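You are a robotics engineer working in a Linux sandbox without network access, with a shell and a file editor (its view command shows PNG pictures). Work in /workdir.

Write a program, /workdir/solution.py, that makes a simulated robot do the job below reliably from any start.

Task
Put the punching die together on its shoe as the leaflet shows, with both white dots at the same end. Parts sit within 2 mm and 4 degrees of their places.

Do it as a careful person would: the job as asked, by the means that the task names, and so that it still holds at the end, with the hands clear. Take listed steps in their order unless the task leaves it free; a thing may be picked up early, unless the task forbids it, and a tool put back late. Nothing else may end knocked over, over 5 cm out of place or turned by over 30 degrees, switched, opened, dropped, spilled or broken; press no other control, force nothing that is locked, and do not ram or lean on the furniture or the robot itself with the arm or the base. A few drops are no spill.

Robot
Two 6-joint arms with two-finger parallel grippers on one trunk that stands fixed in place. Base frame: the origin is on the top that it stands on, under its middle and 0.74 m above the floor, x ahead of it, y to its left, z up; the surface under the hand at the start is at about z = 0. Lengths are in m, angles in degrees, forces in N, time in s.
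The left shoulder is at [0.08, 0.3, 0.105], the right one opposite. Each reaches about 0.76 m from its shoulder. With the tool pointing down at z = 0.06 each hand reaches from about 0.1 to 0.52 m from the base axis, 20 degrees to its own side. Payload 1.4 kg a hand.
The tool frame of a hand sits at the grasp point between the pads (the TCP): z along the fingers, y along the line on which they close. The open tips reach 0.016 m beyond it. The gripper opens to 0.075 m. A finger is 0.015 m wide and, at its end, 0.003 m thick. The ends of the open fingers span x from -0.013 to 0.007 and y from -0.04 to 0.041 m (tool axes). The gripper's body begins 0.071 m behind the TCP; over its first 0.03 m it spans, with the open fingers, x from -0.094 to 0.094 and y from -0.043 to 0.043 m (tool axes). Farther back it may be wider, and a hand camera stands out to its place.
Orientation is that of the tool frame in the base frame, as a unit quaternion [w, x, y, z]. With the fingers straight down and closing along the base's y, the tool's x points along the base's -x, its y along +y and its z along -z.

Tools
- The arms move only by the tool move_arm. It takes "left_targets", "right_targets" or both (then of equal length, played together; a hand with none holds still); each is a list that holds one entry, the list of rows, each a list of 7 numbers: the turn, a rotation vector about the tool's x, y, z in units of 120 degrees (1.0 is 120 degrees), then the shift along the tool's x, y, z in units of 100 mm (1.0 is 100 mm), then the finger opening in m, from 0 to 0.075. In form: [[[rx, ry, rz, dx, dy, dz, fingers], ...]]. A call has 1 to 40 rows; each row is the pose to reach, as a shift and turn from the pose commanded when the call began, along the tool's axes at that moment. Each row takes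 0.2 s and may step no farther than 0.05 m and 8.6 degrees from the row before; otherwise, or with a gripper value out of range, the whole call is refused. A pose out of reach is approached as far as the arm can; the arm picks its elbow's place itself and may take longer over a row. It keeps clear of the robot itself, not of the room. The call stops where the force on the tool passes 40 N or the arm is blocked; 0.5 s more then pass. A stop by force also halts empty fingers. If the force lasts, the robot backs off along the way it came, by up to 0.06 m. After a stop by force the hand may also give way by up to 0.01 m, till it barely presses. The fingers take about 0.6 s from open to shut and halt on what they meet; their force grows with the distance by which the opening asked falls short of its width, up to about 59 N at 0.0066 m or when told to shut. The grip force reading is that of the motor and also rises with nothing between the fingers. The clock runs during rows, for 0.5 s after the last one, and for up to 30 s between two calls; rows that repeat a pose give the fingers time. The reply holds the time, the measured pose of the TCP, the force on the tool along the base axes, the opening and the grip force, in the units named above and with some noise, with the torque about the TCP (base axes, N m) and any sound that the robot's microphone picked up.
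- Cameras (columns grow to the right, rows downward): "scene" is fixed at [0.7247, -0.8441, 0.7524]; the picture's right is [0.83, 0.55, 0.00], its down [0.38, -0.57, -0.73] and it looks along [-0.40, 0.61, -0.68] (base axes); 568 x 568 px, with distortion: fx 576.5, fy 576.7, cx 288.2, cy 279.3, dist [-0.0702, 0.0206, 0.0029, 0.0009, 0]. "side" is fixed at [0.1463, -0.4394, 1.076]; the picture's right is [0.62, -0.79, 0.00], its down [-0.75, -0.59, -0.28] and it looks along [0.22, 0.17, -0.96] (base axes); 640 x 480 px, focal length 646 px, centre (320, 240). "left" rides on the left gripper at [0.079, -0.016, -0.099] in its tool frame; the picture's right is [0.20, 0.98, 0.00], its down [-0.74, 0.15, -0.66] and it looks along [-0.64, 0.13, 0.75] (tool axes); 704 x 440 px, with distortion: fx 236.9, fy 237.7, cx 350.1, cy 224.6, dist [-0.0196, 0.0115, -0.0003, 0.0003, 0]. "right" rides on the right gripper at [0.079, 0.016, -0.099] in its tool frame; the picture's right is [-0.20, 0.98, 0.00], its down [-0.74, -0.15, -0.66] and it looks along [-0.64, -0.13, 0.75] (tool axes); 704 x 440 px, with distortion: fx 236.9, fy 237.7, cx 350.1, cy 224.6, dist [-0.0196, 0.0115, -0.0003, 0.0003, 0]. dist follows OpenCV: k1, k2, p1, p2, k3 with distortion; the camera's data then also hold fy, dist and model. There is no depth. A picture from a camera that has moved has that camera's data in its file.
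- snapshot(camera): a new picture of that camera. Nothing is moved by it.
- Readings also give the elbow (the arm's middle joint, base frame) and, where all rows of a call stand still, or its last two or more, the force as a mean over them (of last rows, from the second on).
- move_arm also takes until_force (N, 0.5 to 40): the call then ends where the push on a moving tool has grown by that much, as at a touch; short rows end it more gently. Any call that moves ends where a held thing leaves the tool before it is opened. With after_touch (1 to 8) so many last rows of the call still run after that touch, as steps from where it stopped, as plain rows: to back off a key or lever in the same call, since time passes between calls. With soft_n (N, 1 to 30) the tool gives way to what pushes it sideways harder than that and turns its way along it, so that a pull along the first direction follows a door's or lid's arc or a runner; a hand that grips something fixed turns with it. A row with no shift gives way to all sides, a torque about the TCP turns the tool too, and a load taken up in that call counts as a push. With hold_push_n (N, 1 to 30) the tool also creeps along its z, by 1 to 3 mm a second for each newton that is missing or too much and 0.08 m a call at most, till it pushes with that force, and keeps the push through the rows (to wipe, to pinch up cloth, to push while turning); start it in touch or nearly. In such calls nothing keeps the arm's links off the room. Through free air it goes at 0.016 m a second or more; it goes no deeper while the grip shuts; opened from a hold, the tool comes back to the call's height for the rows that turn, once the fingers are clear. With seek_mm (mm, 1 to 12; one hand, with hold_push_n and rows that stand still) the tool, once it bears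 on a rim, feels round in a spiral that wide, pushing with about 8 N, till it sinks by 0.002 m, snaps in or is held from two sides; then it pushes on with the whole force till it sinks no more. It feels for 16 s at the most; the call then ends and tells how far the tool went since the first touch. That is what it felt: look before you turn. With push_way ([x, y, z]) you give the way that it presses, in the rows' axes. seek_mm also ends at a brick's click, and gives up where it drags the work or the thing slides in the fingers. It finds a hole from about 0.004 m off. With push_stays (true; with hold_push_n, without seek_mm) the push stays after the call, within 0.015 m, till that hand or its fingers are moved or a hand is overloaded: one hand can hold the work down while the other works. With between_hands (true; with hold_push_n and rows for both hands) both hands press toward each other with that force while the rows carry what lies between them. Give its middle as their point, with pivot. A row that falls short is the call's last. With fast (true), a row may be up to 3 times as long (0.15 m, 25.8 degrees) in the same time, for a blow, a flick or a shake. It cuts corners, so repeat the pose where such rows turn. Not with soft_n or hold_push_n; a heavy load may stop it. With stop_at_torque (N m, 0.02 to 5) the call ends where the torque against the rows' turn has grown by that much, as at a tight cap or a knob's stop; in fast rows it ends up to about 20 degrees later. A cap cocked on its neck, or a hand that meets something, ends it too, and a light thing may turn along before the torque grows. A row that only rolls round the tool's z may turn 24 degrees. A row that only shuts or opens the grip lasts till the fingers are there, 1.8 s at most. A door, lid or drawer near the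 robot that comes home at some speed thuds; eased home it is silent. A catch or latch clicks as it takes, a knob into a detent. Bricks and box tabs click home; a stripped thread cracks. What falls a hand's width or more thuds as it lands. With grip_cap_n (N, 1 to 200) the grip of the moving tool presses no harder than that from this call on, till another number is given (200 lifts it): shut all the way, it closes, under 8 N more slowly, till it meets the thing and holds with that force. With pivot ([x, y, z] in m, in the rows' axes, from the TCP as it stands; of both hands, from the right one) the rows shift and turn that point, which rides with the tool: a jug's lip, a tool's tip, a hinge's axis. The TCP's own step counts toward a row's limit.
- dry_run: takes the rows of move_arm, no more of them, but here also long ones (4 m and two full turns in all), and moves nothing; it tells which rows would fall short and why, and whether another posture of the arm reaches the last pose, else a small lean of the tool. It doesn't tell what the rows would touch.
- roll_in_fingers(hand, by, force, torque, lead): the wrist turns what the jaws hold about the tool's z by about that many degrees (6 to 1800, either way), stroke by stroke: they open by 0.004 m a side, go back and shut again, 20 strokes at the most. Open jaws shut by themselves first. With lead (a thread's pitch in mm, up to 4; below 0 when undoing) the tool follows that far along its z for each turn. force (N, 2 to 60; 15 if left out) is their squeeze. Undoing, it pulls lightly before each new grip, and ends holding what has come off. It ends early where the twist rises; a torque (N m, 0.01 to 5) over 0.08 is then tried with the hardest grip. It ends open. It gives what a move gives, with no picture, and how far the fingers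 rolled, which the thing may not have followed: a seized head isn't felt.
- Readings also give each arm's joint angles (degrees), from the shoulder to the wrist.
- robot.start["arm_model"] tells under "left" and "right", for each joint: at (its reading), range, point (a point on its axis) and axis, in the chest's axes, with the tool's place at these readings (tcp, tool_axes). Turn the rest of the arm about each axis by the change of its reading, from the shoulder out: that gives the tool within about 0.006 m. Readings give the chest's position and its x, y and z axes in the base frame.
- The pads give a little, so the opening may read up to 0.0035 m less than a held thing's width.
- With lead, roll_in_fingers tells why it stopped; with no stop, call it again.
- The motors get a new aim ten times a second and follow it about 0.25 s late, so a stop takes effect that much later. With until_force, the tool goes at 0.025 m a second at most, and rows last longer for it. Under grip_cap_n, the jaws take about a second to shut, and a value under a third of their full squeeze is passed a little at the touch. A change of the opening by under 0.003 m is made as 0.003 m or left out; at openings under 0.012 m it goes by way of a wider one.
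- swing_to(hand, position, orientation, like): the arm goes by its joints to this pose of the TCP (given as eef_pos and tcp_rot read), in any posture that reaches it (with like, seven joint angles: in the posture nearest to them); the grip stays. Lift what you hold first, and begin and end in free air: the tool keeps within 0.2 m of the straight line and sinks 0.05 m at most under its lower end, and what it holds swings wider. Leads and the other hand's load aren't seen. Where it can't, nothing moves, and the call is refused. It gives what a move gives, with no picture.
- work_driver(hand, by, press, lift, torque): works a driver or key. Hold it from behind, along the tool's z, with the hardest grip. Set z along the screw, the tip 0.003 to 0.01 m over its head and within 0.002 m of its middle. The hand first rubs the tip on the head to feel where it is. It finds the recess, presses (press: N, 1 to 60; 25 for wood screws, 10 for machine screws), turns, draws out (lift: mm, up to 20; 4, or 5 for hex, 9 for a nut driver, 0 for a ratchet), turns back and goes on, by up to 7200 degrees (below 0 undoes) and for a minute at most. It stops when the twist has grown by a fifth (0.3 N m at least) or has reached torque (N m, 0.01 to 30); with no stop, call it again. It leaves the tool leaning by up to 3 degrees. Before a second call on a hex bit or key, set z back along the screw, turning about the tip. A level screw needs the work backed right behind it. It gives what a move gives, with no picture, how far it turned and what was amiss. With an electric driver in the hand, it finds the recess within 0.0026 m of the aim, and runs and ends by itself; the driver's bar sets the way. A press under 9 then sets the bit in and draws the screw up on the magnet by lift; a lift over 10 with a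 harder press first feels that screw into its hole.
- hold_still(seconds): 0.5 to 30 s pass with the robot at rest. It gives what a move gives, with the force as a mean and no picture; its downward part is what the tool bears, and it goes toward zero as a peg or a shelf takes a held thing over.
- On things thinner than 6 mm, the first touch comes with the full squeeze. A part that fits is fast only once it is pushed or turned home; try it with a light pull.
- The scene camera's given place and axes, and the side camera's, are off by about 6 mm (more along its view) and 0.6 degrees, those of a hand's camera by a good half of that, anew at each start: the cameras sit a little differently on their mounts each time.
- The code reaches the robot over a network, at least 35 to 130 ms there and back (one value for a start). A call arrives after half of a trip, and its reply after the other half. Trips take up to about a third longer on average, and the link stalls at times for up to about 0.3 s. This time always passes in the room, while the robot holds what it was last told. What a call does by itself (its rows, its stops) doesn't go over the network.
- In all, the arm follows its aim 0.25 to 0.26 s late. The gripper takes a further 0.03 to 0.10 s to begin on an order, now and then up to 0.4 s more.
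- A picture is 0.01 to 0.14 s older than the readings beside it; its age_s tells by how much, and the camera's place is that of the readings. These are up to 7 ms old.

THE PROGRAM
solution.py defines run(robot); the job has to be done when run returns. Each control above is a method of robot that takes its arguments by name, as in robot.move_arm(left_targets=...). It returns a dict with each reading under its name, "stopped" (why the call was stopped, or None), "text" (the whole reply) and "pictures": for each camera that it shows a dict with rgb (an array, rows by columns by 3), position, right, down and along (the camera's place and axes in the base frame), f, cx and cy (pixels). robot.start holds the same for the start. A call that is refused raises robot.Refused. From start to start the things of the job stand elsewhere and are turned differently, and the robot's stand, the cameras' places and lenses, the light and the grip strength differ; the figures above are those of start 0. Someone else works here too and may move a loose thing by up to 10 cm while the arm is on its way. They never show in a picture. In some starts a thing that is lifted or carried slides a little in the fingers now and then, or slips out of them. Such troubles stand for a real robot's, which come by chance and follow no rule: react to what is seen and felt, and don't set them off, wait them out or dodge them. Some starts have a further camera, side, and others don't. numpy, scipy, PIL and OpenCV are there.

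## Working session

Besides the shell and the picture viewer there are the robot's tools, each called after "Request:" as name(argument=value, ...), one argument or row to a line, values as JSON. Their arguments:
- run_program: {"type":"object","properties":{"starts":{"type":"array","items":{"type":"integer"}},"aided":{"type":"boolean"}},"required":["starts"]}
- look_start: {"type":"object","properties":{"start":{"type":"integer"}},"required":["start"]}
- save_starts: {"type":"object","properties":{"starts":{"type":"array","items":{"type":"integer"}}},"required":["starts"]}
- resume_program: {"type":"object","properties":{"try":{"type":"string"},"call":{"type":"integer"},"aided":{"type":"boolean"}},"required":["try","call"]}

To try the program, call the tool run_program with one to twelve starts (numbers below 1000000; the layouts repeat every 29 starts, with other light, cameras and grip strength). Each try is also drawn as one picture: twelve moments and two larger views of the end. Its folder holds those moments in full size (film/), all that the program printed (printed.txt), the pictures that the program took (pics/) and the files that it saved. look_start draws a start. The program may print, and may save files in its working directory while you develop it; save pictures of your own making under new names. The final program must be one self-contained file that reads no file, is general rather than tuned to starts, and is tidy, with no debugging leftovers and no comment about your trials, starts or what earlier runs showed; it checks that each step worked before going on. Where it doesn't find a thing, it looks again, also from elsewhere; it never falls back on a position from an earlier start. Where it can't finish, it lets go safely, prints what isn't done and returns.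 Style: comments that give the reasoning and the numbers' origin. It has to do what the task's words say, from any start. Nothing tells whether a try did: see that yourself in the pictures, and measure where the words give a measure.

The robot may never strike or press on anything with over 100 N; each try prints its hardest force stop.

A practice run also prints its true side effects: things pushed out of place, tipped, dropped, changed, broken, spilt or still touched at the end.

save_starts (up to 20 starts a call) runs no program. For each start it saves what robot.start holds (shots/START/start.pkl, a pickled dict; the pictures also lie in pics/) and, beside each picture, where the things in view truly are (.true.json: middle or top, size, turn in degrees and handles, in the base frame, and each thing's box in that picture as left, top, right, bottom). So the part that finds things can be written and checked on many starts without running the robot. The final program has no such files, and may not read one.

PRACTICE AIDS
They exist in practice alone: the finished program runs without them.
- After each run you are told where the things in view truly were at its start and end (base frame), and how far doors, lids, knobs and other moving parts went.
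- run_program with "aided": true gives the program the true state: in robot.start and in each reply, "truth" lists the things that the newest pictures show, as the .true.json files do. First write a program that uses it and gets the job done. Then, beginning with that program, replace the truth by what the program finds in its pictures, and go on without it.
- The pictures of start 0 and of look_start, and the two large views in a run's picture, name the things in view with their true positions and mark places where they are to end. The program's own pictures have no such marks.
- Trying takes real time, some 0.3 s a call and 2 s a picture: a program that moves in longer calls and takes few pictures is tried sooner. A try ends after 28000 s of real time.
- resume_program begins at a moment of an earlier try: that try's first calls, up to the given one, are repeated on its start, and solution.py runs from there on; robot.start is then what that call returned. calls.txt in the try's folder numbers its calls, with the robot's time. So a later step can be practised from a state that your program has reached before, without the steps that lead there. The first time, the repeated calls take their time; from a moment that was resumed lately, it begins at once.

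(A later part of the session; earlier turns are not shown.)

```bash
cd /workdir && cat dev/hook.py dev/hook_id.py dev/lk.py dev/p1.py dev/sv.py dev/store.py tr.py
```

```text
import sys,os,time,json,traceback;sys.path.insert(0,'/workdir/dev')
import store
np.set_printoptions(precision=2,suppress=True,linewidth=200)
class Spy:
    def __init__(s,r): s.r,s.n,s.start,s.Refused,s.last,s.truth=r,0,r.start,r.Refused,r.start,None
    def __getattr__(s,k):
        def f(**a):
            out=getattr(s.r,k)(**a);s.n+=1
            if 'truth' in out: s.truth=out['truth']
            if k!='snapshot': s.last=out
            if out.get('stopped'): say('STOPPED',out['stopped'],'|',out['text'][:300])
            return out
        return f
def say(*a): print(SPY.n,*a,file=LOG,flush=True)
def fm(v,u=1,p=1): return '['+' '.join('%.*f'%(p,x/u) for x in np.ravel(v))+']'
STEERS=[]
def trace(what,*a):
    if what in('steer','down'):
        arm,pose,free=a;point=arm.in_hand[:3,3] if arm.held else PAD;e=apply(arm.pose,point)-apply(pose,point);h=unit(apply(pose,point)[:2]-arm_base(arm.hand)[:2])
        say(' down ' if what=='down' else ' glide' if free else ' push ','z%.1f'%(apply(pose,point)[2]/MM),'rtz',fm([e[:2]@h,e[1]*h[0]-e[0]*h[1],e[2]],MM),'turn',fm(untwist(arm.pose@inverse(pose))[:3],DEG),'eq',fm(arm.q-arm.goal,DEG,1),'Fz %.0f'%SPY.last[arm.hand+'_wrist_force'][2])
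        STEERS.append((what,arm.hand,arm.goal.copy(),arm.q.copy(),arm.aim.copy(),arm.way.copy(),free,arm.held and arm.held.kind.name,SPY.n))
    elif what=='travel':
        arm,goal=a;say(' travel',arm.hand,fm(goal,DEG,0),'err',fm((arm.pose-arm.pose_at(goal))[:3,3],MM),'bias',fm(arm.bias,DEG))
        STEERS.append((what,arm.hand,arm.goal.copy(),arm.q.copy(),arm.aim.copy(),arm.way.copy(),True,arm.held and arm.held.kind.name,SPY.n))
    elif what=='look':
        job,p=a;C=job.calibration;n=len(C.pictures)-1
        say(' look','grain',len(getattr(p,'grain',[])),'links',sum(len(l) for l in C.links if n in l[0,:2]),'own',fm(p.own[:3],DEG,2),fm(p.own[3:],MM))
        keep=job.calibration;job.calibration=None;sw=job.bench.sweep;job.bench.sweep=None;tc=job.bench.__dict__.pop('to_clutter',None)
        store.dump((job,p,SPY.truth),'look%03d.pkl'%SPY.n,globals(),SPY);job.calibration=keep;job.bench.sweep=sw;job.bench.to_clutter=tc
    elif what=='fit':
        w,t,f=a;say('  fit',w,t.kind.name,'sup %.2f n %d'%(f.support,f.count),'x',fm(f.x[:3],DEG),fm(f.x[3:6],MM),'%.2f'%f.x[6],'doubt',fm(f.doubt[:3],DEG,2),fm(f.doubt[3:6],MM,2))
    elif what=='held':
        arm,c=a;d=untwist(inverse(c.left)@inverse(arm.in_hand));say('  held off (tool axes)',fm(d[:3],DEG),fm(d[3:],MM))
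    elif what=='plan':
        seat,t,c=a;say('PLAN',t.kind.name,seat.x,'at',fm(t.pose[:2,3],1,3),c.arm.hand,'cost %.1f'%c.cost,'pitch %.0f'%(PITCHES[c.index[1]]/DEG),'drop %.0f'%(c.drop/MM),'' if c.spot is None else 'relay '+fm(c.spot[:2,3],1,2),'t %.0f'%(time.time()-T0))
    elif what=='checkpoint':
        store.dump(a[0],'cp%03d.pkl'%SPY.n,globals(),SPY);say('CHECKPOINT')
        if SPY.truth and CFG.get('truth'):
            for t in SPY.truth:
                if t['foot_top_z'][0]>.0045 or t['tilt'] or 'shoe' in t['name'] or 'button' in t['name']: say('   truth',t['name'],t['centre'],t['yaw'],t['tilt'],t['foot_top_z'])
        if sum(s.thing is not None for s in a[0].seats)>=CFG.get('until',99): raise KeyboardInterrupt
    else: say(' ',what,*a)
def run(robot):
    global SPY,LOG,T0,CFG
    SPY=Spy(robot);LOG=open('trace.txt','w');T0=time.time();CFG=json.load(open('/workdir/dev/cfg.json'))
    try:
        if robot.start.get('time_s',1)>0:
            job=store.load(CFG['resume'],globals(),SPY);SPY.n=int(CFG['resume'][-7:-4])
        else: job=Job(SPY)
        job.work()
    except KeyboardInterrupt: pass
    except Exception: print(traceback.format_exc()[-400:]);say(traceback.format_exc())
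    import pickle;pickle.dump(STEERS,open('steers.pkl','wb'))
    print('calls',SPY.n,'real',round(time.time()-T0))
def work(self):
    arm=self.arms[0];L=[]
    for seat,op,pitch in ((self.seats[0],.011,15),(self.seats[1],.017,25),(self.seats[2],.002,25)):
        t=seat.thing;top=apply(t.pose,[0,0,t.kind.height]);h=np.arctan2(*(top-arm_base('right'))[1::-1])
        at=lambda z: tool_pose([*top[:2],z],h,pitch*DEG)@shift(-.007,0,-.016)
        arm.opening=op;self.travel(arm,at(top[2]+.015));self.measure_assembly(self.look(arm),8)
        arm.come_down(at(top[2]+.004));base=arm.aim-arm.q
        for d in (3,7,11,15,19,23,26) if t.kind is not PILLAR else (3,7,11,15):
            try: arm.glide(at(top[2]-d*MM),.002,3,False)
            except Trouble as e: print(e);break
            F=np.array(SPY.last['right_mean force']);tq=np.array(SPY.last['right_ft_torque']);J=jacobian('right',arm.q)
            print(d,'tip z %.1f'%(apply(arm.pose,[.007,0,.016])[2]/MM),'F',fm(F,1,0),'lag',fm((arm.aim-arm.q-base)[1:4],DEG,2),'tau',fm((J.T@np.r_[tq,F])[1:4]),'lev',fm(J[5,1:4],1,2))
            if F[2]>31: break
        arm.glide(at(top[2]+.02),.005)
        fit=Fit([t],[self.look(arm)],spread_of(.3,5,0,.5),self.bench.things,search=20);t.pose=fit.move@t.pose;print('now',t.pose[2,3]/MM,fit.support)
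Job.work=work
import sys,glob;sys.path[:0]=['/workdir','/workdir/dev']
import S,store
from S import *
np.set_printoptions(precision=2,suppress=True,linewidth=200)
def get(run,n): return store.load('/workdir/runs/%s/look%03d.pkl'%(run,n),vars(S))
def draw(job,p,zoom=3,half=(110,80),centre=None,edges=True):
    c=p.project(apply(p.tool,PAD+[0,0,.015]) if centre is None else centre);x0,y0=np.clip((c-half).astype(int),0,[704-2*half[0],440-2*half[1]])
    im=cv2.resize(p.rgb[y0:y0+2*half[1],x0:x0+2*half[0]],None,fx=zoom,fy=zoom,interpolation=cv2.INTER_CUBIC)
    im=(255*(im/255.)**.75).astype(np.uint8)
    for t in job.bench.things if edges else []:
        if t.kind is LEAFLET: continue
        pts,_=visible_edges(t,p,job.bench.things)
        for u,v in (p.project(pts[::2])-[x0,y0]+.5)*zoom-.5: cv2.circle(im,(int(u*8),int(v*8)),6,(0,255,0) if t is not p.arm.held else (255,0,255),-1,cv2.LINE_AA,3)
    return im[::-1,::-1]
if __name__=='__main__':
    a=[x for x in sys.argv[2:] if x.isdigit()];z=2 if len(a)>2 else 3;h=(110,80)
    if 'wide' in sys.argv: z,h=1,(352,220)
    ims=[draw(*get(sys.argv[1],int(n))[:2],zoom=z,half=h,edges='plain' not in sys.argv) for n in a]
    k=3 if z==2 else 2
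    if len(ims)>k: ims+=[ims[0]*0]*(-len(ims)%k)
    cv2.imwrite('/workdir/v/a.png',np.vstack([np.hstack(ims[i:i+k]) for i in range(0,len(ims),k)])[...,::-1])
from sv import *
def bench_for(l):
    class R: start=pickle.load(open('/workdir/shots/0/start.pkl','rb'))
    arms=[Arm(R,h) for h in SIDE]
    for a in arms: a.q=FOLDED.copy();a.errors[:]=0
    B=Bench(arms);B.things=true_things(l)
    L=[t for t in truth(l) if t['name']=='leaflet'] or [dict(centre=[.598,.22],yaw=-93)]
    lp=standing(*L[0]['centre'][:2],L[0]['yaw']*DEG);B.fixed+=[Thing(EASEL,lp),Thing(WALL,lp@shift(0,.26))]
    pl=sorted([t.pose for t in B.things if t.kind is PILLAR],key=lambda T:T[:3,3]@T[:3,0]);B.things.append(Thing(RACK,pl[0]@shift(.085,0,-.004)))
    class SW: low=np.array([-.1,-.75]);CELL=.002;shape=(500,750)
    B.sweep=SW;c=np.ones(SW.shape,np.uint8)
    for t in truth(l):
        if 'tin' in t['name'] or 'carton' in t['name']:
            pts=apply(standing(*t['centre'][:2],t['yaw']*DEG),np.array([[1,1,0],[1,-1,0],[-1,-1,0],[-1,1,0]])*t['size']/2)[:,:2];cv2.fillConvexPoly(c,((pts-SW.low)/.002).astype(np.int32)[:,::-1],0)
    B.to_clutter=cv2.distanceTransform(c,cv2.DIST_L2,3)*.002
    return B
if __name__=='__main__':
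  for l in map(int,sys.argv[1:]) if sys.argv[1:] else range(29):
    B=bench_for(l);shoe=[t for t in B.things if t.kind is SHOE];done=[];o='';t0=time.time()
    if not shoe: print(l,'no shoe');continue
    for st in sum(STEPS,[]):
        seat=Seat(shoe[0],*st);c=[t for t in B.things if t.kind is st[0] and t not in done];nm=''.join(w[0] for w in st[0].name.split()).upper()
        if not c: o+=f' {nm}?';continue
        t=c[0];o+=' '+nm+':'
        for k in range(4):
            p=B.plan(t,seat)
            if not np.isfinite(p.cost): o+='FAIL(r%.3f)'%min(norm(t.pose[:2,3]-arm_base(h)[:2]) for h in SIDE);break
            o+=p.arm.hand[0]+'%d'%round(PITCHES[p.index[1]]/DEG)
            if p.spot is None: o+='+%d'%round(p.drop/MM) if seat.on_pillar and p.drop else '';break
            t.pose=p.spot;o+='>'
        t.pose=seat.pose;done.append(t)
    print(l,'%.0fs'%(time.time()-t0),o,flush=True)
import sys,pickle,glob,time,re;sys.path[:0]=['/workdir','/workdir/dev']
from S import *
import S
from tr import truth
np.set_printoptions(precision=2,suppress=True,linewidth=200)
def load(d,cal=True):
    class R: pass
    R.start,log=pickle.load(open(d+'/survey.pkl','rb'));arms={h:Arm(R,h) for h in SIDE}
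    P=[Picture(arms[h],p) for h,p in log]
    C=Calibration(arms.values())
    if cal:
        for p in P: C.add(p,.08)
        for a in arms.values():
            mine=[p for p in P if p.arm is a];C.tips+=[(mine[0],)+t for t in fingertip_pixels(mine)]
        C.solve((20,10,5,2,1,.6,.6,.6))
    return arms,P,C
def cached(d):
    arms,P,C=load(d,False);e,T=pickle.load(open(d+'/cal2.pkl','rb'))
    for a,x in zip(arms.values(),e): a.errors=x
    for p,t in zip(P,T): p.pose=t
    return arms,P
DIRS=sorted(f[:-11] for f in glob.glob('/workdir/runs/*/survey.pkl'))
def lay(d): return int(d.split('start')[-1])%29
if __name__=='__main__':
    U=np.r_[[DEG]*12,[MM]*3,[DEG]*3,[MM]*3]
    for d in sys.argv[1:] or DIRS:
        t=time.time();arms,P,C=load(d)
        print(d[-8:],'t',round(time.time()-t,1),'links',len(C.links),sum(map(len,C.links)),'cross',sum(P[int(l[0,0])].arm is not P[int(l[0,1])].arm for l in C.links),'miss',C.miss.round(2),'tips',C.tip_misses(np.r_[tuple(a.errors for a in arms.values())]).round(1),'own',(np.array([p.own for p in P])/U[9:15]).std(0))
        for a in arms.values(): print('  ',a.hand[0],(a.errors/U).round(1))
        pickle.dump(([a.errors for a in arms.values()],[p.pose for p in P]),open(d+'/cal2.pkl','wb'))
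KINDS={'die shoe':SHOE,'guide pillar':PILLAR,'spacer collar':COLLAR,'small die button':SMALL_BUTTON,'large die button':LARGE_BUTTON,'red die spring':RED_SPRING,'yellow die spring':YELLOW_SPRING,'small punch':SMALL_PUNCH,'large punch':LARGE_PUNCH,'stripper plate':STRIPPER,'top plate':TOP_PLATE}
def true_things(l):
    return [Thing(KINDS[t['name']],standing(*t['centre'][:2],t['yaw']*DEG,t['foot_top_z'][0])) for t in truth(l) if t['name'] in KINDS]
import pickle,os,numpy as np
def dump(obj,path,G,robot):
    names={id(v):k for k,v in G.items() if isinstance(v,G['Kind']) or (isinstance(v,type) and v.__module__==G['Kind'].__module__)}
    class P(pickle.Pickler):
        def persistent_id(s,o):
            if o is robot: return ('robot',)
            if id(o) in names: return ('g',names[id(o)])
            if isinstance(o,np.ndarray) and o.dtype==np.uint8 and o.shape==(440,704,3):
                if id(o) not in SAVED:
                    f=os.path.abspath('rgb%03d.npy'%len(SAVED));np.save(f,o);SAVED[id(o)]=(f,o)
                return ('rgb',SAVED[id(o)][0])
            if isinstance(o,np.ndarray) and o.dtype==np.float32 and o.shape[:2]==(440,704): return ('none',)
            if isinstance(o,np.ndarray) and o.dtype==np.float32 and o.ndim==2 and o.shape[1]==128:
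                if id(o) not in SAVED:
                    f=os.path.abspath('mark%03d.npy'%len(SAVED));np.save(f,o);SAVED[id(o)]=(f,o)
                return ('rgb',SAVED[id(o)][0])
    with open(path,'wb') as f: P(f).dump(obj)
SAVED={};LOADED={}
def load(path,G,robot=None):
    class U(pickle.Unpickler):
        def persistent_load(s,p):
            if p[0]=='robot': return robot
            if p[0]=='g': return G[p[1]]
            if p[0]=='none': return None
            if p[1] not in LOADED:
                o=LOADED[p[1]]=np.load(p[1]);SAVED[id(o)]=(p[1],o)
            return LOADED[p[1]]
    with open(path,'rb') as f: return U(f).load()
import json,glob,sys
def truth(s):
    out={}
    for f in sorted(glob.glob(f'/workdir/shots/{s}/pics/*.true.json')):
        for t in json.load(open(f))['things']:
            k=(t['name'],tuple(t['centre']))
            out[k]={a:b for a,b in t.items() if a!='box'}
    return sorted(out.values(),key=lambda t:t['name'])
if __name__=='__main__':
    for s in sys.argv[1:]:
        print('start',s)
        for t in truth(s): print('  ',t)
```

```bash
cd /workdir && cat dev/leaf.py; ls v; cat runs/018_start0/printed.txt; grep -v "^[0-9]*  *glide\|^[0-9]*  *fit\|look" runs/017_start0/trace.txt | head -150 | cut -c1-170
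```

```text
from lk import *
job,p,_=get(sys.argv[1],int(sys.argv[2]));L=[t for t in job.bench.things if t.kind is LEAFLET][0]
u,v=np.meshgrid(np.linspace(0,1,1100),np.linspace(1,0,800));F=LEAFLET_FACE
pts=apply(L.pose,(F[0]+u[...,None]*(F[1]-F[0])+v[...,None]*(F[3]-F[0])).reshape(-1,3)).reshape(800,1100,3)
cv2.imwrite('/workdir/v/a.png',cv2.remap(p.rgb,p.project(pts).astype(np.float32),None,cv2.INTER_CUBIC)[...,::-1])
a.png
b.png
lay0.png
lay15.png
leaf.png
scene_0.png
scene_12.png
scene_18.png
scene_24.png
scene_6.png
side_0.png
side_18.png
side_27.png
side_9.png
3 tip z 44.4 F [-1 -1 1] lag [0.18 0.45 -0.14] tau [-0.6 -0.2 0.2] lev [-0.46 -0.27 -0.02]
7 tip z 42.6 F [7 1 10] lag [0.61 0.18 -0.05] tau [-4.8 -4.2 -1.9] lev [-0.46 -0.28 -0.02]
11 tip z 41.4 F [4 1 12] lag [0.57 0.88 -0.55] tau [-5.6 -4.1 -1.1] lev [-0.46 -0.28 -0.02]
15 tip z 37.9 F [5 1 14] lag [0.77 0.65 -0.43] tau [-6.5 -4.8 -1.5] lev [-0.46 -0.28 -0.03]
19 tip z 31.4 F [1 -0 14] lag [1.31 0.12 -0.03] tau [-6.6 -4.0 -0.4] lev [-0.46 -0.28 -0.02]
23 tip z 29.8 F [1 -1 19] lag [1.70 -0.03 -0.09] tau [-8.8 -5.4 -0.6] lev [-0.46 -0.28 -0.03]
26 tip z 29.0 F [-0 -0 22] lag [1.90 0.11 -0.32] tau [-10.0 -5.9 -0.4] lev [-0.46 -0.28 -0.03]
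now 5.617790204579108 0.6843296889694757
3 tip z 42.9 F [2 0 5] lag [-0.11 0.61 -0.52] tau [-2.6 -2.1 -0.8] lev [-0.48 -0.32 -0.06]
7 tip z 41.7 F [3 0 12] lag [0.07 0.87 -0.64] tau [-5.6 -4.3 -1.4] lev [-0.49 -0.32 -0.06]
11 tip z 39.9 F [2 0 14] lag [0.52 0.49 -0.23] tau [-6.8 -4.8 -1.2] lev [-0.49 -0.32 -0.07]
15 tip z 39.2 F [-0 -1 18] lag [0.83 0.68 -0.56] tau [-8.3 -5.3 -0.9] lev [-0.49 -0.32 -0.07]
19 tip z 38.4 F [-3 -1 21] lag [1.15 0.82 -0.83] tau [-9.9 -5.7 -0.5] lev [-0.49 -0.32 -0.07]
23 tip z 37.1 F [-6 -1 25] lag [1.51 0.80 -0.95] tau [-11.5 -6.2 -0.1] lev [-0.49 -0.32 -0.07]
26 tip z 35.0 F [-7 -2 26] lag [1.61 0.83 -1.06] tau [-12.0 -6.3 0.1] lev [-0.49 -0.32 -0.07]
now 15.353552933637634 0.5630263454358789
3 tip z 117.0 F [6 2 7] lag [0.23 0.31 0.36] tau [-3.0 -3.6 -1.9] lev [-0.44 -0.32 -0.07]
7 tip z 116.0 F [4 1 10] lag [0.63 0.30 0.38] tau [-4.3 -4.1 -1.6] lev [-0.44 -0.32 -0.07]
11 tip z 115.3 F [-6 -2 9] lag [0.73 0.84 -0.10] tau [-4.3 -1.8 0.7] lev [-0.44 -0.32 -0.07]
15 tip z 114.4 F [-2 -1 17] lag [0.89 1.26 -0.51] tau [-7.6 -5.1 -0.7] lev [-0.44 -0.32 -0.07]
now 4.872922739714739 0.37118617756250766
calls 181 real 46
44 CHECKPOINT
44 PLAN small button -25 at [0.436 -0.107] right cost 0.3 pitch 15 drop 10  t 1
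45  travel right [27 27 82 55 -2 1] err [-0.9 3.1 -2.0] bias [0.0 -0.2 -0.0 0.2 0.1 -0.1]
47  travel right [18 17 85 69 -6 -20] err [-3.8 -1.9 0.1] bias [0.0 0.1 -0.2 -0.2 0.0 -0.1]
50  travel right [36 17 85 69 2 27] err [2.8 2.7 3.4] bias [-0.1 0.3 -0.1 0.3 -0.1 -0.1]
51   note found again [array([360.77, -86.25])]
51 PLAN small button -25 at [0.361 -0.086] right cost 0.3 pitch 15 drop 10  t 12
52  travel right [35 15 99 51 -3 -1] err [-0.7 -1.3 -2.4] bias [-0.0 0.2 -0.2 0.3 -0.0 0.1]
54  down  z47.1 rtz [-1.1 0.3 -2.0] turn [-0.3 0.2 -0.2] eq [0.1 0.1 0.3 -0.1 0.2 0.2] Fz 2
56  push  z21.2 rtz [0.5 -0.5 1.3] turn [-0.0 -0.0 -0.2] eq [-0.0 0.0 -0.4 0.3 0.1 0.2] Fz 3
57   note width 20.9 of 21.8
58   held off (tool axes) [0.2 -0.1 0.4] [-0.6 0.1 -2.1]
60  travel right [15 45 52 67 -1 7] err [0.6 -1.6 0.0] bias [0.1 -0.2 0.1 -0.3 -0.0 -0.0]
62  down  z29.0 rtz [0.2 0.2 -1.0] turn [-0.0 -0.3 0.3] eq [0.1 -0.3 0.8 -0.8 0.1 -0.2] Fz 1
64  down  z27.0 rtz [0.2 0.5 0.3] turn [0.1 0.1 0.0] eq [0.0 0.2 -0.4 0.3 -0.1 0.0] Fz 1
65  down  z27.0 rtz [-0.2 -0.1 -0.1] turn [0.1 0.1 -0.1] eq [-0.1 -0.0 0.0 -0.0 -0.1 0.0] Fz 1
66  push  z22.5 rtz [-0.1 -0.2 0.1] turn [0.1 -0.0 -0.1] eq [-0.1 -0.1 0.2 -0.1 -0.1 0.1] Fz 2
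67  push  z17.0 rtz [0.3 -0.2 3.3] turn [0.1 -0.2 -0.1] eq [-0.0 -0.2 -0.4 0.4 0.0 0.1] Fz 4
67   note try 0 offset [0. 0.] tried [-0.08 -0.18] lag 3.3
69  down  z29.0 rtz [0.7 -0.5 0.6] turn [-0.1 -0.2 0.2] eq [0.0 -0.0 -0.1 -0.1 0.1 -0.2] Fz -3
71  down  z27.0 rtz [0.7 0.0 0.6] turn [0.1 -0.1 0.1] eq [-0.0 0.0 -0.2 -0.0 -0.1 -0.1] Fz -4
72  down  z27.0 rtz [-1.0 0.5 -0.6] turn [-0.3 0.0 -0.0] eq [0.2 -0.2 0.5 -0.2 0.3 0.1] Fz 2
73  down  z27.0 rtz [-0.5 -0.1 -0.9] turn [0.1 0.1 -0.2] eq [-0.1 0.0 0.2 -0.1 -0.1 0.1] Fz 1
74  push  z22.5 rtz [-0.1 0.4 0.6] turn [0.1 0.1 -0.2] eq [0.0 0.1 -0.3 0.3 -0.0 0.2] Fz 0
75  push  z17.0 rtz [-0.1 0.4 3.4] turn [0.1 -0.1 -0.1] eq [0.0 -0.1 -0.5 0.6 -0.0 0.2] Fz 6
75   note try 1 offset [0.6  0.15] tried [0.39 0.52] lag 3.4
77  down  z29.0 rtz [0.1 0.4 0.1] turn [-0.1 0.1 -0.0] eq [0.1 0.1 -0.3 0.2 0.1 0.1] Fz 1
79  down  z27.0 rtz [-0.3 0.1 -0.1] turn [0.0 0.2 -0.0] eq [-0.0 0.1 -0.2 0.2 -0.1 0.0] Fz -3
80  push  z22.5 rtz [-0.1 -0.4 0.8] turn [0.0 0.1 -0.1] eq [-0.1 0.1 -0.3 0.3 -0.0 0.0] Fz 2
81  push  z17.0 rtz [0.7 -0.3 4.5] turn [0.0 -0.6 -0.1] eq [0.0 -0.6 0.1 -0.1 0.1 0.0] Fz 5
81   note try 2 offset [-0.9  0. ] tried [-0.93 -0.44] lag 4.5
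83  down  z29.0 rtz [2.7 0.2 2.6] turn [0.2 -0.6 0.1] eq [0.0 -0.0 -0.5 -0.1 -0.0 -0.1] Fz -2
85  down  z27.0 rtz [-1.0 -0.0 -0.2] turn [0.0 0.2 0.1] eq [-0.0 -0.0 0.1 0.1 -0.1 -0.1] Fz -1
86  down  z27.0 rtz [-1.2 -0.1 -1.0] turn [-0.3 0.2 -0.0] eq [0.1 0.0 0.2 0.1 0.2 0.0] Fz -3
87  down  z27.0 rtz [0.1 -0.3 0.3] turn [0.2 0.0 -0.1] eq [-0.1 0.0 -0.1 0.1 -0.2 0.0] Fz 2
88  push  z22.5 rtz [-0.5 -0.4 0.5] turn [0.1 0.2 -0.2] eq [-0.1 0.1 -0.2 0.3 -0.2 0.1] Fz 1
89  push  z17.0 rtz [-0.2 0.5 2.9] turn [0.2 -0.0 -0.2] eq [-0.0 -0.2 -0.4 0.5 -0.1 0.2] Fz 6
89   note try 3 offset [ 1.05 -0.3 ] tried [ 0.68 -0.76] lag 2.9
90  push  z7.5 rtz [-0.6 0.8 5.6] turn [0.2 -0.3 -0.2] eq [0.0 -0.6 -0.2 0.5 -0.0 0.2] Fz 14
94 CHECKPOINT
94    truth die shoe [0.54, -0.189, 0.012] -48.0 0 [0.0, 0.024]
94    truth small die button [0.523, -0.17, 0.03] 54.0 1 [0.016, 0.044]
94    truth large die button [0.427, -0.381, 0.014] 85.0 0 [0.0, 0.028]
94 PLAN large button 25 at [0.429 -0.384] right cost 0.7 pitch 15 drop 10  t 93
95  travel right [-14 18 96 51 -2 1] err [0.2 0.1 0.2] bias [-0.0 0.2 -0.2 0.3 -0.1 -0.0]
97  down  z47.1 rtz [-0.2 -0.5 -1.2] turn [0.1 0.2 -0.1] eq [-0.1 0.2 -0.1 0.1 -0.1 -0.0] Fz 2
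99  push  z21.2 rtz [0.0 -0.1 0.3] turn [0.0 0.2 -0.0] eq [-0.0 0.2 -0.3 0.3 0.0 0.0] Fz 2
100   note width 26.7 of 27.6
101   held off (tool axes) [0.1 0.1 0.2] [-0.3 -0.1 -0.5]
103  travel right [10 56 33 76 -2 2] err [-1.9 0.1 -1.9] bias [-0.0 -0.1 -0.1 -0.4 -0.0 -0.1]
105  down  z29.0 rtz [2.8 -0.2 0.5] turn [-0.0 -0.6 0.1] eq [0.0 0.0 -0.1 -0.5 0.1 -0.1] Fz -4
107  down  z27.0 rtz [-0.5 -0.1 -0.9] turn [0.1 -0.0 -0.1] eq [-0.1 -0.4 1.0 -0.6 -0.1 0.1] Fz 1
108  push  z22.5 rtz [-0.5 0.0 0.5] turn [0.1 0.0 -0.1] eq [-0.1 -0.2 0.2 -0.0 -0.1 0.1] Fz 2
109  push  z17.0 rtz [-0.3 -0.1 3.6] turn [0.2 -0.2 -0.1] eq [-0.1 -0.4 -0.0 0.2 -0.1 0.1] Fz 5
109   note try 0 offset [0. 0.] tried [-0.52 -0.08] lag 3.6
111  down  z29.0 rtz [-0.3 0.0 0.1] turn [-0.0 0.1 0.1] eq [0.0 0.0 -0.1 0.1 -0.0 -0.1] Fz -3
113  down  z27.0 rtz [-0.3 -0.1 0.4] turn [-0.1 0.0 0.1] eq [0.0 -0.0 -0.0 0.1 0.1 -0.1] Fz 1
114  push  z22.5 rtz [-0.2 0.0 0.4] turn [-0.1 0.0 0.1] eq [0.0 0.1 -0.2 0.2 0.1 -0.1] Fz 2
115  push  z17.0 rtz [-0.5 -0.2 3.2] turn [-0.1 -0.0 0.0] eq [0.0 -0.1 -0.6 0.7 0.1 -0.1] Fz 6
115   note try 1 offset [0.6 0. ] tried [ 0.43 -0.01] lag 3.2
117  down  z29.0 rtz [1.2 -0.4 0.9] turn [0.1 -0.2 0.1] eq [-0.1 0.1 -0.4 0.1 -0.1 -0.1] Fz -5
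119  down  z27.0 rtz [0.2 -0.1 1.8] turn [-0.1 -0.1 0.0] eq [0.0 -0.0 -0.4 0.3 0.1 -0.0] Fz -4
120  push  z22.5 rtz [-0.7 0.1 0.4] turn [-0.1 0.1 0.1] eq [0.1 -0.1 0.0 0.1 0.1 -0.0] Fz 4
121  push  z17.0 rtz [-0.9 0.2 2.7] turn [-0.1 -0.1 -0.0] eq [0.1 -0.5 0.2 0.1 0.1 0.1] Fz 6
121   note try 2 offset [0.9 0. ] tried [0.16 0.01] lag 2.7
122  push  z7.5 rtz [-1.3 0.2 7.3] turn [-0.0 -0.4 -0.0] eq [0.1 -0.9 0.1 0.5 0.1 0.1] Fz 10
126 CHECKPOINT
126    truth die shoe [0.54, -0.189, 0.012] -48.0 0 [0.0, 0.024]
126    truth small die button [0.523, -0.17, 0.03] 54.0 1 [0.016, 0.044]
126    truth large die button [0.557, -0.207, 0.031] 106.0 0 [0.017, 0.045]
126 PLAN pillar -74 at [0.174 -0.001] right cost 0.4 pitch 15 drop 0  t 158
127  travel right [69 3 93 68 -2 3] err [0.6 1.8 2.4] bias [-0.0 -0.3 0.4 -0.6 -0.1 -0.1]
129  down  z130.3 rtz [0.5 0.5 0.5] turn [0.7 -0.1 0.0] eq [0.0 -0.5 0.5 -0.7 -0.1 0.0] Fz 2
131  push  z93.2 rtz [-0.2 0.5 -1.0] turn [-0.2 0.2 0.0] eq [0.0 0.2 -0.0 0.1 -0.1 0.0] Fz 2
132   note width 15.1 of 15.9
133   held off (tool axes) [0.2 0.3 -0.1] [1.3 0.5 0.5]
135  travel right [20 43 41 81 -2 2] err [-0.7 -1.4 -2.2] bias [0.2 -0.6 0.4 -1.0 -0.1 0.1]
137  down  z29.0 rtz [4.4 2.0 2.4] turn [0.4 -1.0 0.4] eq [0.2 -0.6 0.6 -1.1 -0.1 -0.2] Fz -6
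139  down  z27.0 rtz [-0.8 0.3 -0.9] turn [0.1 0.1 0.1] eq [-0.1 -0.3 0.7 -0.4 -0.2 -0.1] Fz -0
140  down  z27.0 rtz [1.0 0.1 -0.2] turn [0.1 -0.1 -0.0] eq [-0.0 0.0 -0.0 -0.2 -0.1 -0.0] Fz -5
141  down  z27.0 rtz [0.3 -0.0 0.1] turn [0.1 0.0 -0.0] eq [-0.0 0.1 -0.1 0.0 -0.1 -0.0] Fz 2
142  push  z22.5 rtz [0.7 -0.3 -0.4] turn [0.0 -0.0 -0.0] eq [-0.0 0.2 -0.2 -0.0 -0.0 -0.0] Fz 3
143  push  z17.0 rtz [1.0 0.1 0.1] turn [0.1 -0.3 -0.0] eq [0.0 -0.2 0.4 -0.5 0.0 0.1] Fz 2
143   note try 0 offset [0. 0.] tried [ 0.72 -0.05] lag 0.1
144  push  z-2.0 rtz [0.7 -0.0 5.3] turn [-0.2 -0.6 -0.0] eq [0.2 -0.5 -0.3 0.3 0.4 0.1] Fz 9
148 CHECKPOINT
148    truth die shoe [0.54, -0.189, 0.012] -48.0 0 [0.0, 0.024]
148    truth guide pillar [0.49, -0.134, 0.061] -93.0 0 [0.005, 0.117]
148    truth small die button [0.523, -0.17, 0.03] 54.0 1 [0.016, 0.044]
148    truth large die button [0.557, -0.207, 0.031] 106.0 0 [0.017, 0.045]
148 PLAN pillar 74 at [0.214 -0.042] right cost 2.5 pitch 30 drop 0  t 201
149  travel right [58 -17 114 53 -3 3] err [-2.2 -1.0 -2.3] bias [0.0 0.1 0.2 -0.2 0.3 0.0]
151  down  z131.1 rtz [-0.2 -0.5 -1.4] turn [-0.0 -0.3 0.1] eq [0.1 -0.2 0.5 -0.5 0.3 -0.1] Fz -4
153  push  z94.0 rtz [-0.1 -1.2 0.2] turn [0.1 -0.2 -0.3] eq [-0.2 -0.1 0.1 -0.1 0.1 0.1] Fz 2
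154   note width 15.1 of 15.9
155   held off (tool axes) [0.1 -0.1 -0.1] [1.1 0.4 -1.1]
158  travel right [5 44 42 63 0 7] err [3.0 -0.2 1.3] bias [0.0 -0.3 0.2 -0.4 -0.1 -0.1]
160  down  z29.0 rtz [-1.8 0.3 0.1] turn [-0.3 0.1 0.4] eq [0.1 -0.3 0.4 0.0 0.1 -0.3] Fz -5
162  down  z27.0 rtz [-2.2 0.1 -2.7] turn [0.0 0.5 0.2] eq [-0.1 0.2 0.1 0.2 -0.2 -0.2] Fz 2
163  down  z27.0 rtz [-1.4 -0.1 -0.5] turn [0.3 0.2 0.1] eq [-0.2 -0.2 0.4 -0.1 -0.4 -0.1] Fz 3
164  down  z27.0 rtz [-0.1 1.1 -0.3] turn [0.1 0.2 -0.2] eq [0.1 0.3 -0.5 0.4 0.0 0.3] Fz -2
165  down  z27.0 rtz [1.6 0.5 2.6] turn [0.1 -0.4 0.2] eq [-0.0 -0.1 -0.2 -0.1 -0.2 -0.1] Fz -5
166  push  z22.5 rtz [-1.1 0.0 0.9] turn [0.1 0.0 0.1] eq [-0.1 -0.3 0.3 0.0 -0.2 -0.1] Fz 4
167  push  z17.0 rtz [-1.2 0.6 5.3] turn [0.1 -0.3 0.1] eq [0.0 -0.6 -0.0 0.4 -0.1 -0.1] Fz 8
167   note try 0 offset [0. 0.] tried [-1.05 -0.08] lag 5.3
169  down  z29.0 rtz [-1.3 -0.6 -1.1] turn [-0.2 0.0 0.0] eq [0.0 -0.5 1.0 -0.5 0.2 -0.1] Fz 2
171  down  z27.0 rtz [0.3 -0.2 0.4] turn [-0.1 0.0 -0.0] eq [0.0 0.2 -0.5 0.3 0.1 -0.0] Fz -5
172  push  z22.5 rtz [0.3 -0.5 -0.5] turn [-0.2 0.1 -0.0] eq [0.0 0.4 -0.6 0.4 0.2 -0.0] Fz 3
173  push  z17.0 rtz [0.7 -0.6 -0.5] turn [-0.3 0.0 -0.0] eq [0.1 0.3 -0.5 0.2 0.3 -0.0] Fz 2
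173   note try 1 offset [0.3 0. ] tried [ 0.61 -0.43] lag -0.5
174  push  z-2.0 rtz [1.2 -0.7 4.7] turn [-0.2 -0.5 -0.1] eq [0.0 -0.4 -0.2 0.1 0.3 -0.0] Fz -1
178 CHECKPOINT
178    truth die shoe [0.54, -0.189, 0.012] -48.0 0 [0.0, 0.024]
178    truth guide pillar [0.49, -0.134, 0.061] -93.0 0 [0.005, 0.117]
178    truth guide pillar [0.59, -0.243, 0.061] -103.0 0 [0.005, 0.117]
178    truth small die button [0.523, -0.17, 0.03] 54.0 1 [0.016, 0.044]
178    truth large die button [0.557, -0.207, 0.031] 106.0 0 [0.017, 0.045]
178 PLAN collar -74 at [0.495 -0.296] right cost 1.5 pitch 20 drop 8  t 261
179  travel right [-0 25 89 45 -2 4] err [-0.2 -0.9 -0.7] bias [0.1 -0.0 -0.0 0.0 0.2 0.1]
181  down  z33.7 rtz [-0.5 0.5 -1.1] turn [-0.2 0.1 0.3] eq [0.2 0.0 0.2 -0.1 0.2 -0.2] Fz 2
183  push  z8.5 rtz [-0.7 0.8 -0.6] turn [0.3 0.2 -0.2] eq [-0.0 0.0 0.0 0.1 -0.2 0.2] Fz 3
184   note width 26.1 of 28.0
185   held off (tool axes) [-0.2 0.1 0.3] [0.1 -0.1 -0.2]
187  travel right [20 35 53 72 -3 2] err [2.6 1.4 0.6] bias [0.1 -0.4 0.7 -0.3 0.2 0.0]
189  down  z117.0 rtz [0.0 -0.4 0.4] turn [-0.2 -0.4 0.2] eq [0.1 -0.4 0.6 -0.5 0.3 -0.3] Fz -1
191  down  z115.0 rtz [0.1 0.2 1.7] turn [0.2 -0.4 -0.2] eq [0.0 -0.5 0.6 -0.5 0.1 0.2] Fz -1
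192  push  z110.5 rtz [-1.7 0.3 -0.9] turn [-0.2 0.4 -0.2] eq [0.1 0.1 0.0 0.3 0.1 0.2] Fz 3
193  push  z105.0 rtz [-2.0 -0.1 -2.3] turn [-0.3 0.6 -0.3] eq [0.0 0.3 -0.0 0.4 0.2 0.3] Fz 2
193   note try 0 offset [0. 0.] tried [-1.66 -0.3 ] lag -2.3
194  push  z86.2 rtz [-1.7 0.7 -3.9] turn [-0.3 0.7 -0.2] eq [0.1 0.5 0.0 0.3 0.1 0.3] Fz 2
195  push  z67.5 rtz [-1.6 0.4 -3.2] turn [-0.3 0.6 -0.2] eq [0.1 0.4 0.1 0.2 0.2 0.3] Fz 1
196  push  z48.7 rtz [-1.2 0.2 -4.2] turn [-0.3 0.4 -0.2] eq [0.1 0.3 0.4 -0.2 0.2 0.3] Fz 2
197  push  z30.0 rtz [-0.1 -0.3 -1.2] turn [-0.3 0.1 -0.3] eq [0.1 0.2 -0.2 0.1 0.3 0.3] Fz 8
201 CHECKPOINT
201    truth die shoe [0.54, -0.189, 0.012] -48.0 0 [0.0, 0.024]
201    truth guide pillar [0.49, -0.134, 0.061] -93.0 0 [0.005, 0.117]
201    truth spacer collar [0.49, -0.134, 0.031] -33.0 0 [0.024, 0.038]
201    truth guide pillar [0.59, -0.243, 0.061] -103.0 0 [0.005, 0.117]
201    truth small die button [0.523, -0.17, 0.03] 54.0 1 [0.016, 0.044]
201    truth large die button [0.557, -0.207, 0.031] 106.0 0 [0.017, 0.045]
201 PLAN collar 74 at [0.464 -0.257] right cost 3.0 pitch 30 drop 4  t 319
202  travel right [6 10 112 28 2 10] err [-1.0 -0.6 -1.1] bias [0.1 -0.0 0.0 -0.0 0.1 0.1]
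204  down  z34.2 rtz [-1.9 -0.0 -1.6] turn [-0.3 0.3 0.1] eq [0.1 -0.1 0.4 -0.0 0.2 -0.1] Fz 1
206  push  z9.0 rtz [-0.1 0.6 -0.4] turn [0.1 0.0 0.1] eq [0.0 0.0 0.0 -0.1 -0.1 0.0] Fz 1
207   note width 26.1 of 28.0
208   held off (tool axes) [-0.1 -0.1 0.1] [-0.0 -0.1 -0.4]
210  travel right [5 46 38 66 0 7] err [0.7 0.2 -0.2] bias [0.0 0.0 -0.0 -0.2 0.1 0.0]
212  down  z117.0 rtz [-0.5 -0.0 0.3] turn [-0.1 0.1 -0.0] eq [0.0 0.1 -0.3 0.4 0.1 0.0] Fz -3
214  down  z115.0 rtz [0.2 -0.1 -1.1] turn [-0.1 -0.0 0.1] eq [0.0 -0.1 0.5 -0.4 0.0 -0.1] Fz -4
215  push  z110.5 rtz [-0.6 -0.3 -0.6] turn [-0.1 -0.1 0.0] eq [0.0 -0.4 0.9 -0.6 0.1 -0.1] Fz 4
```

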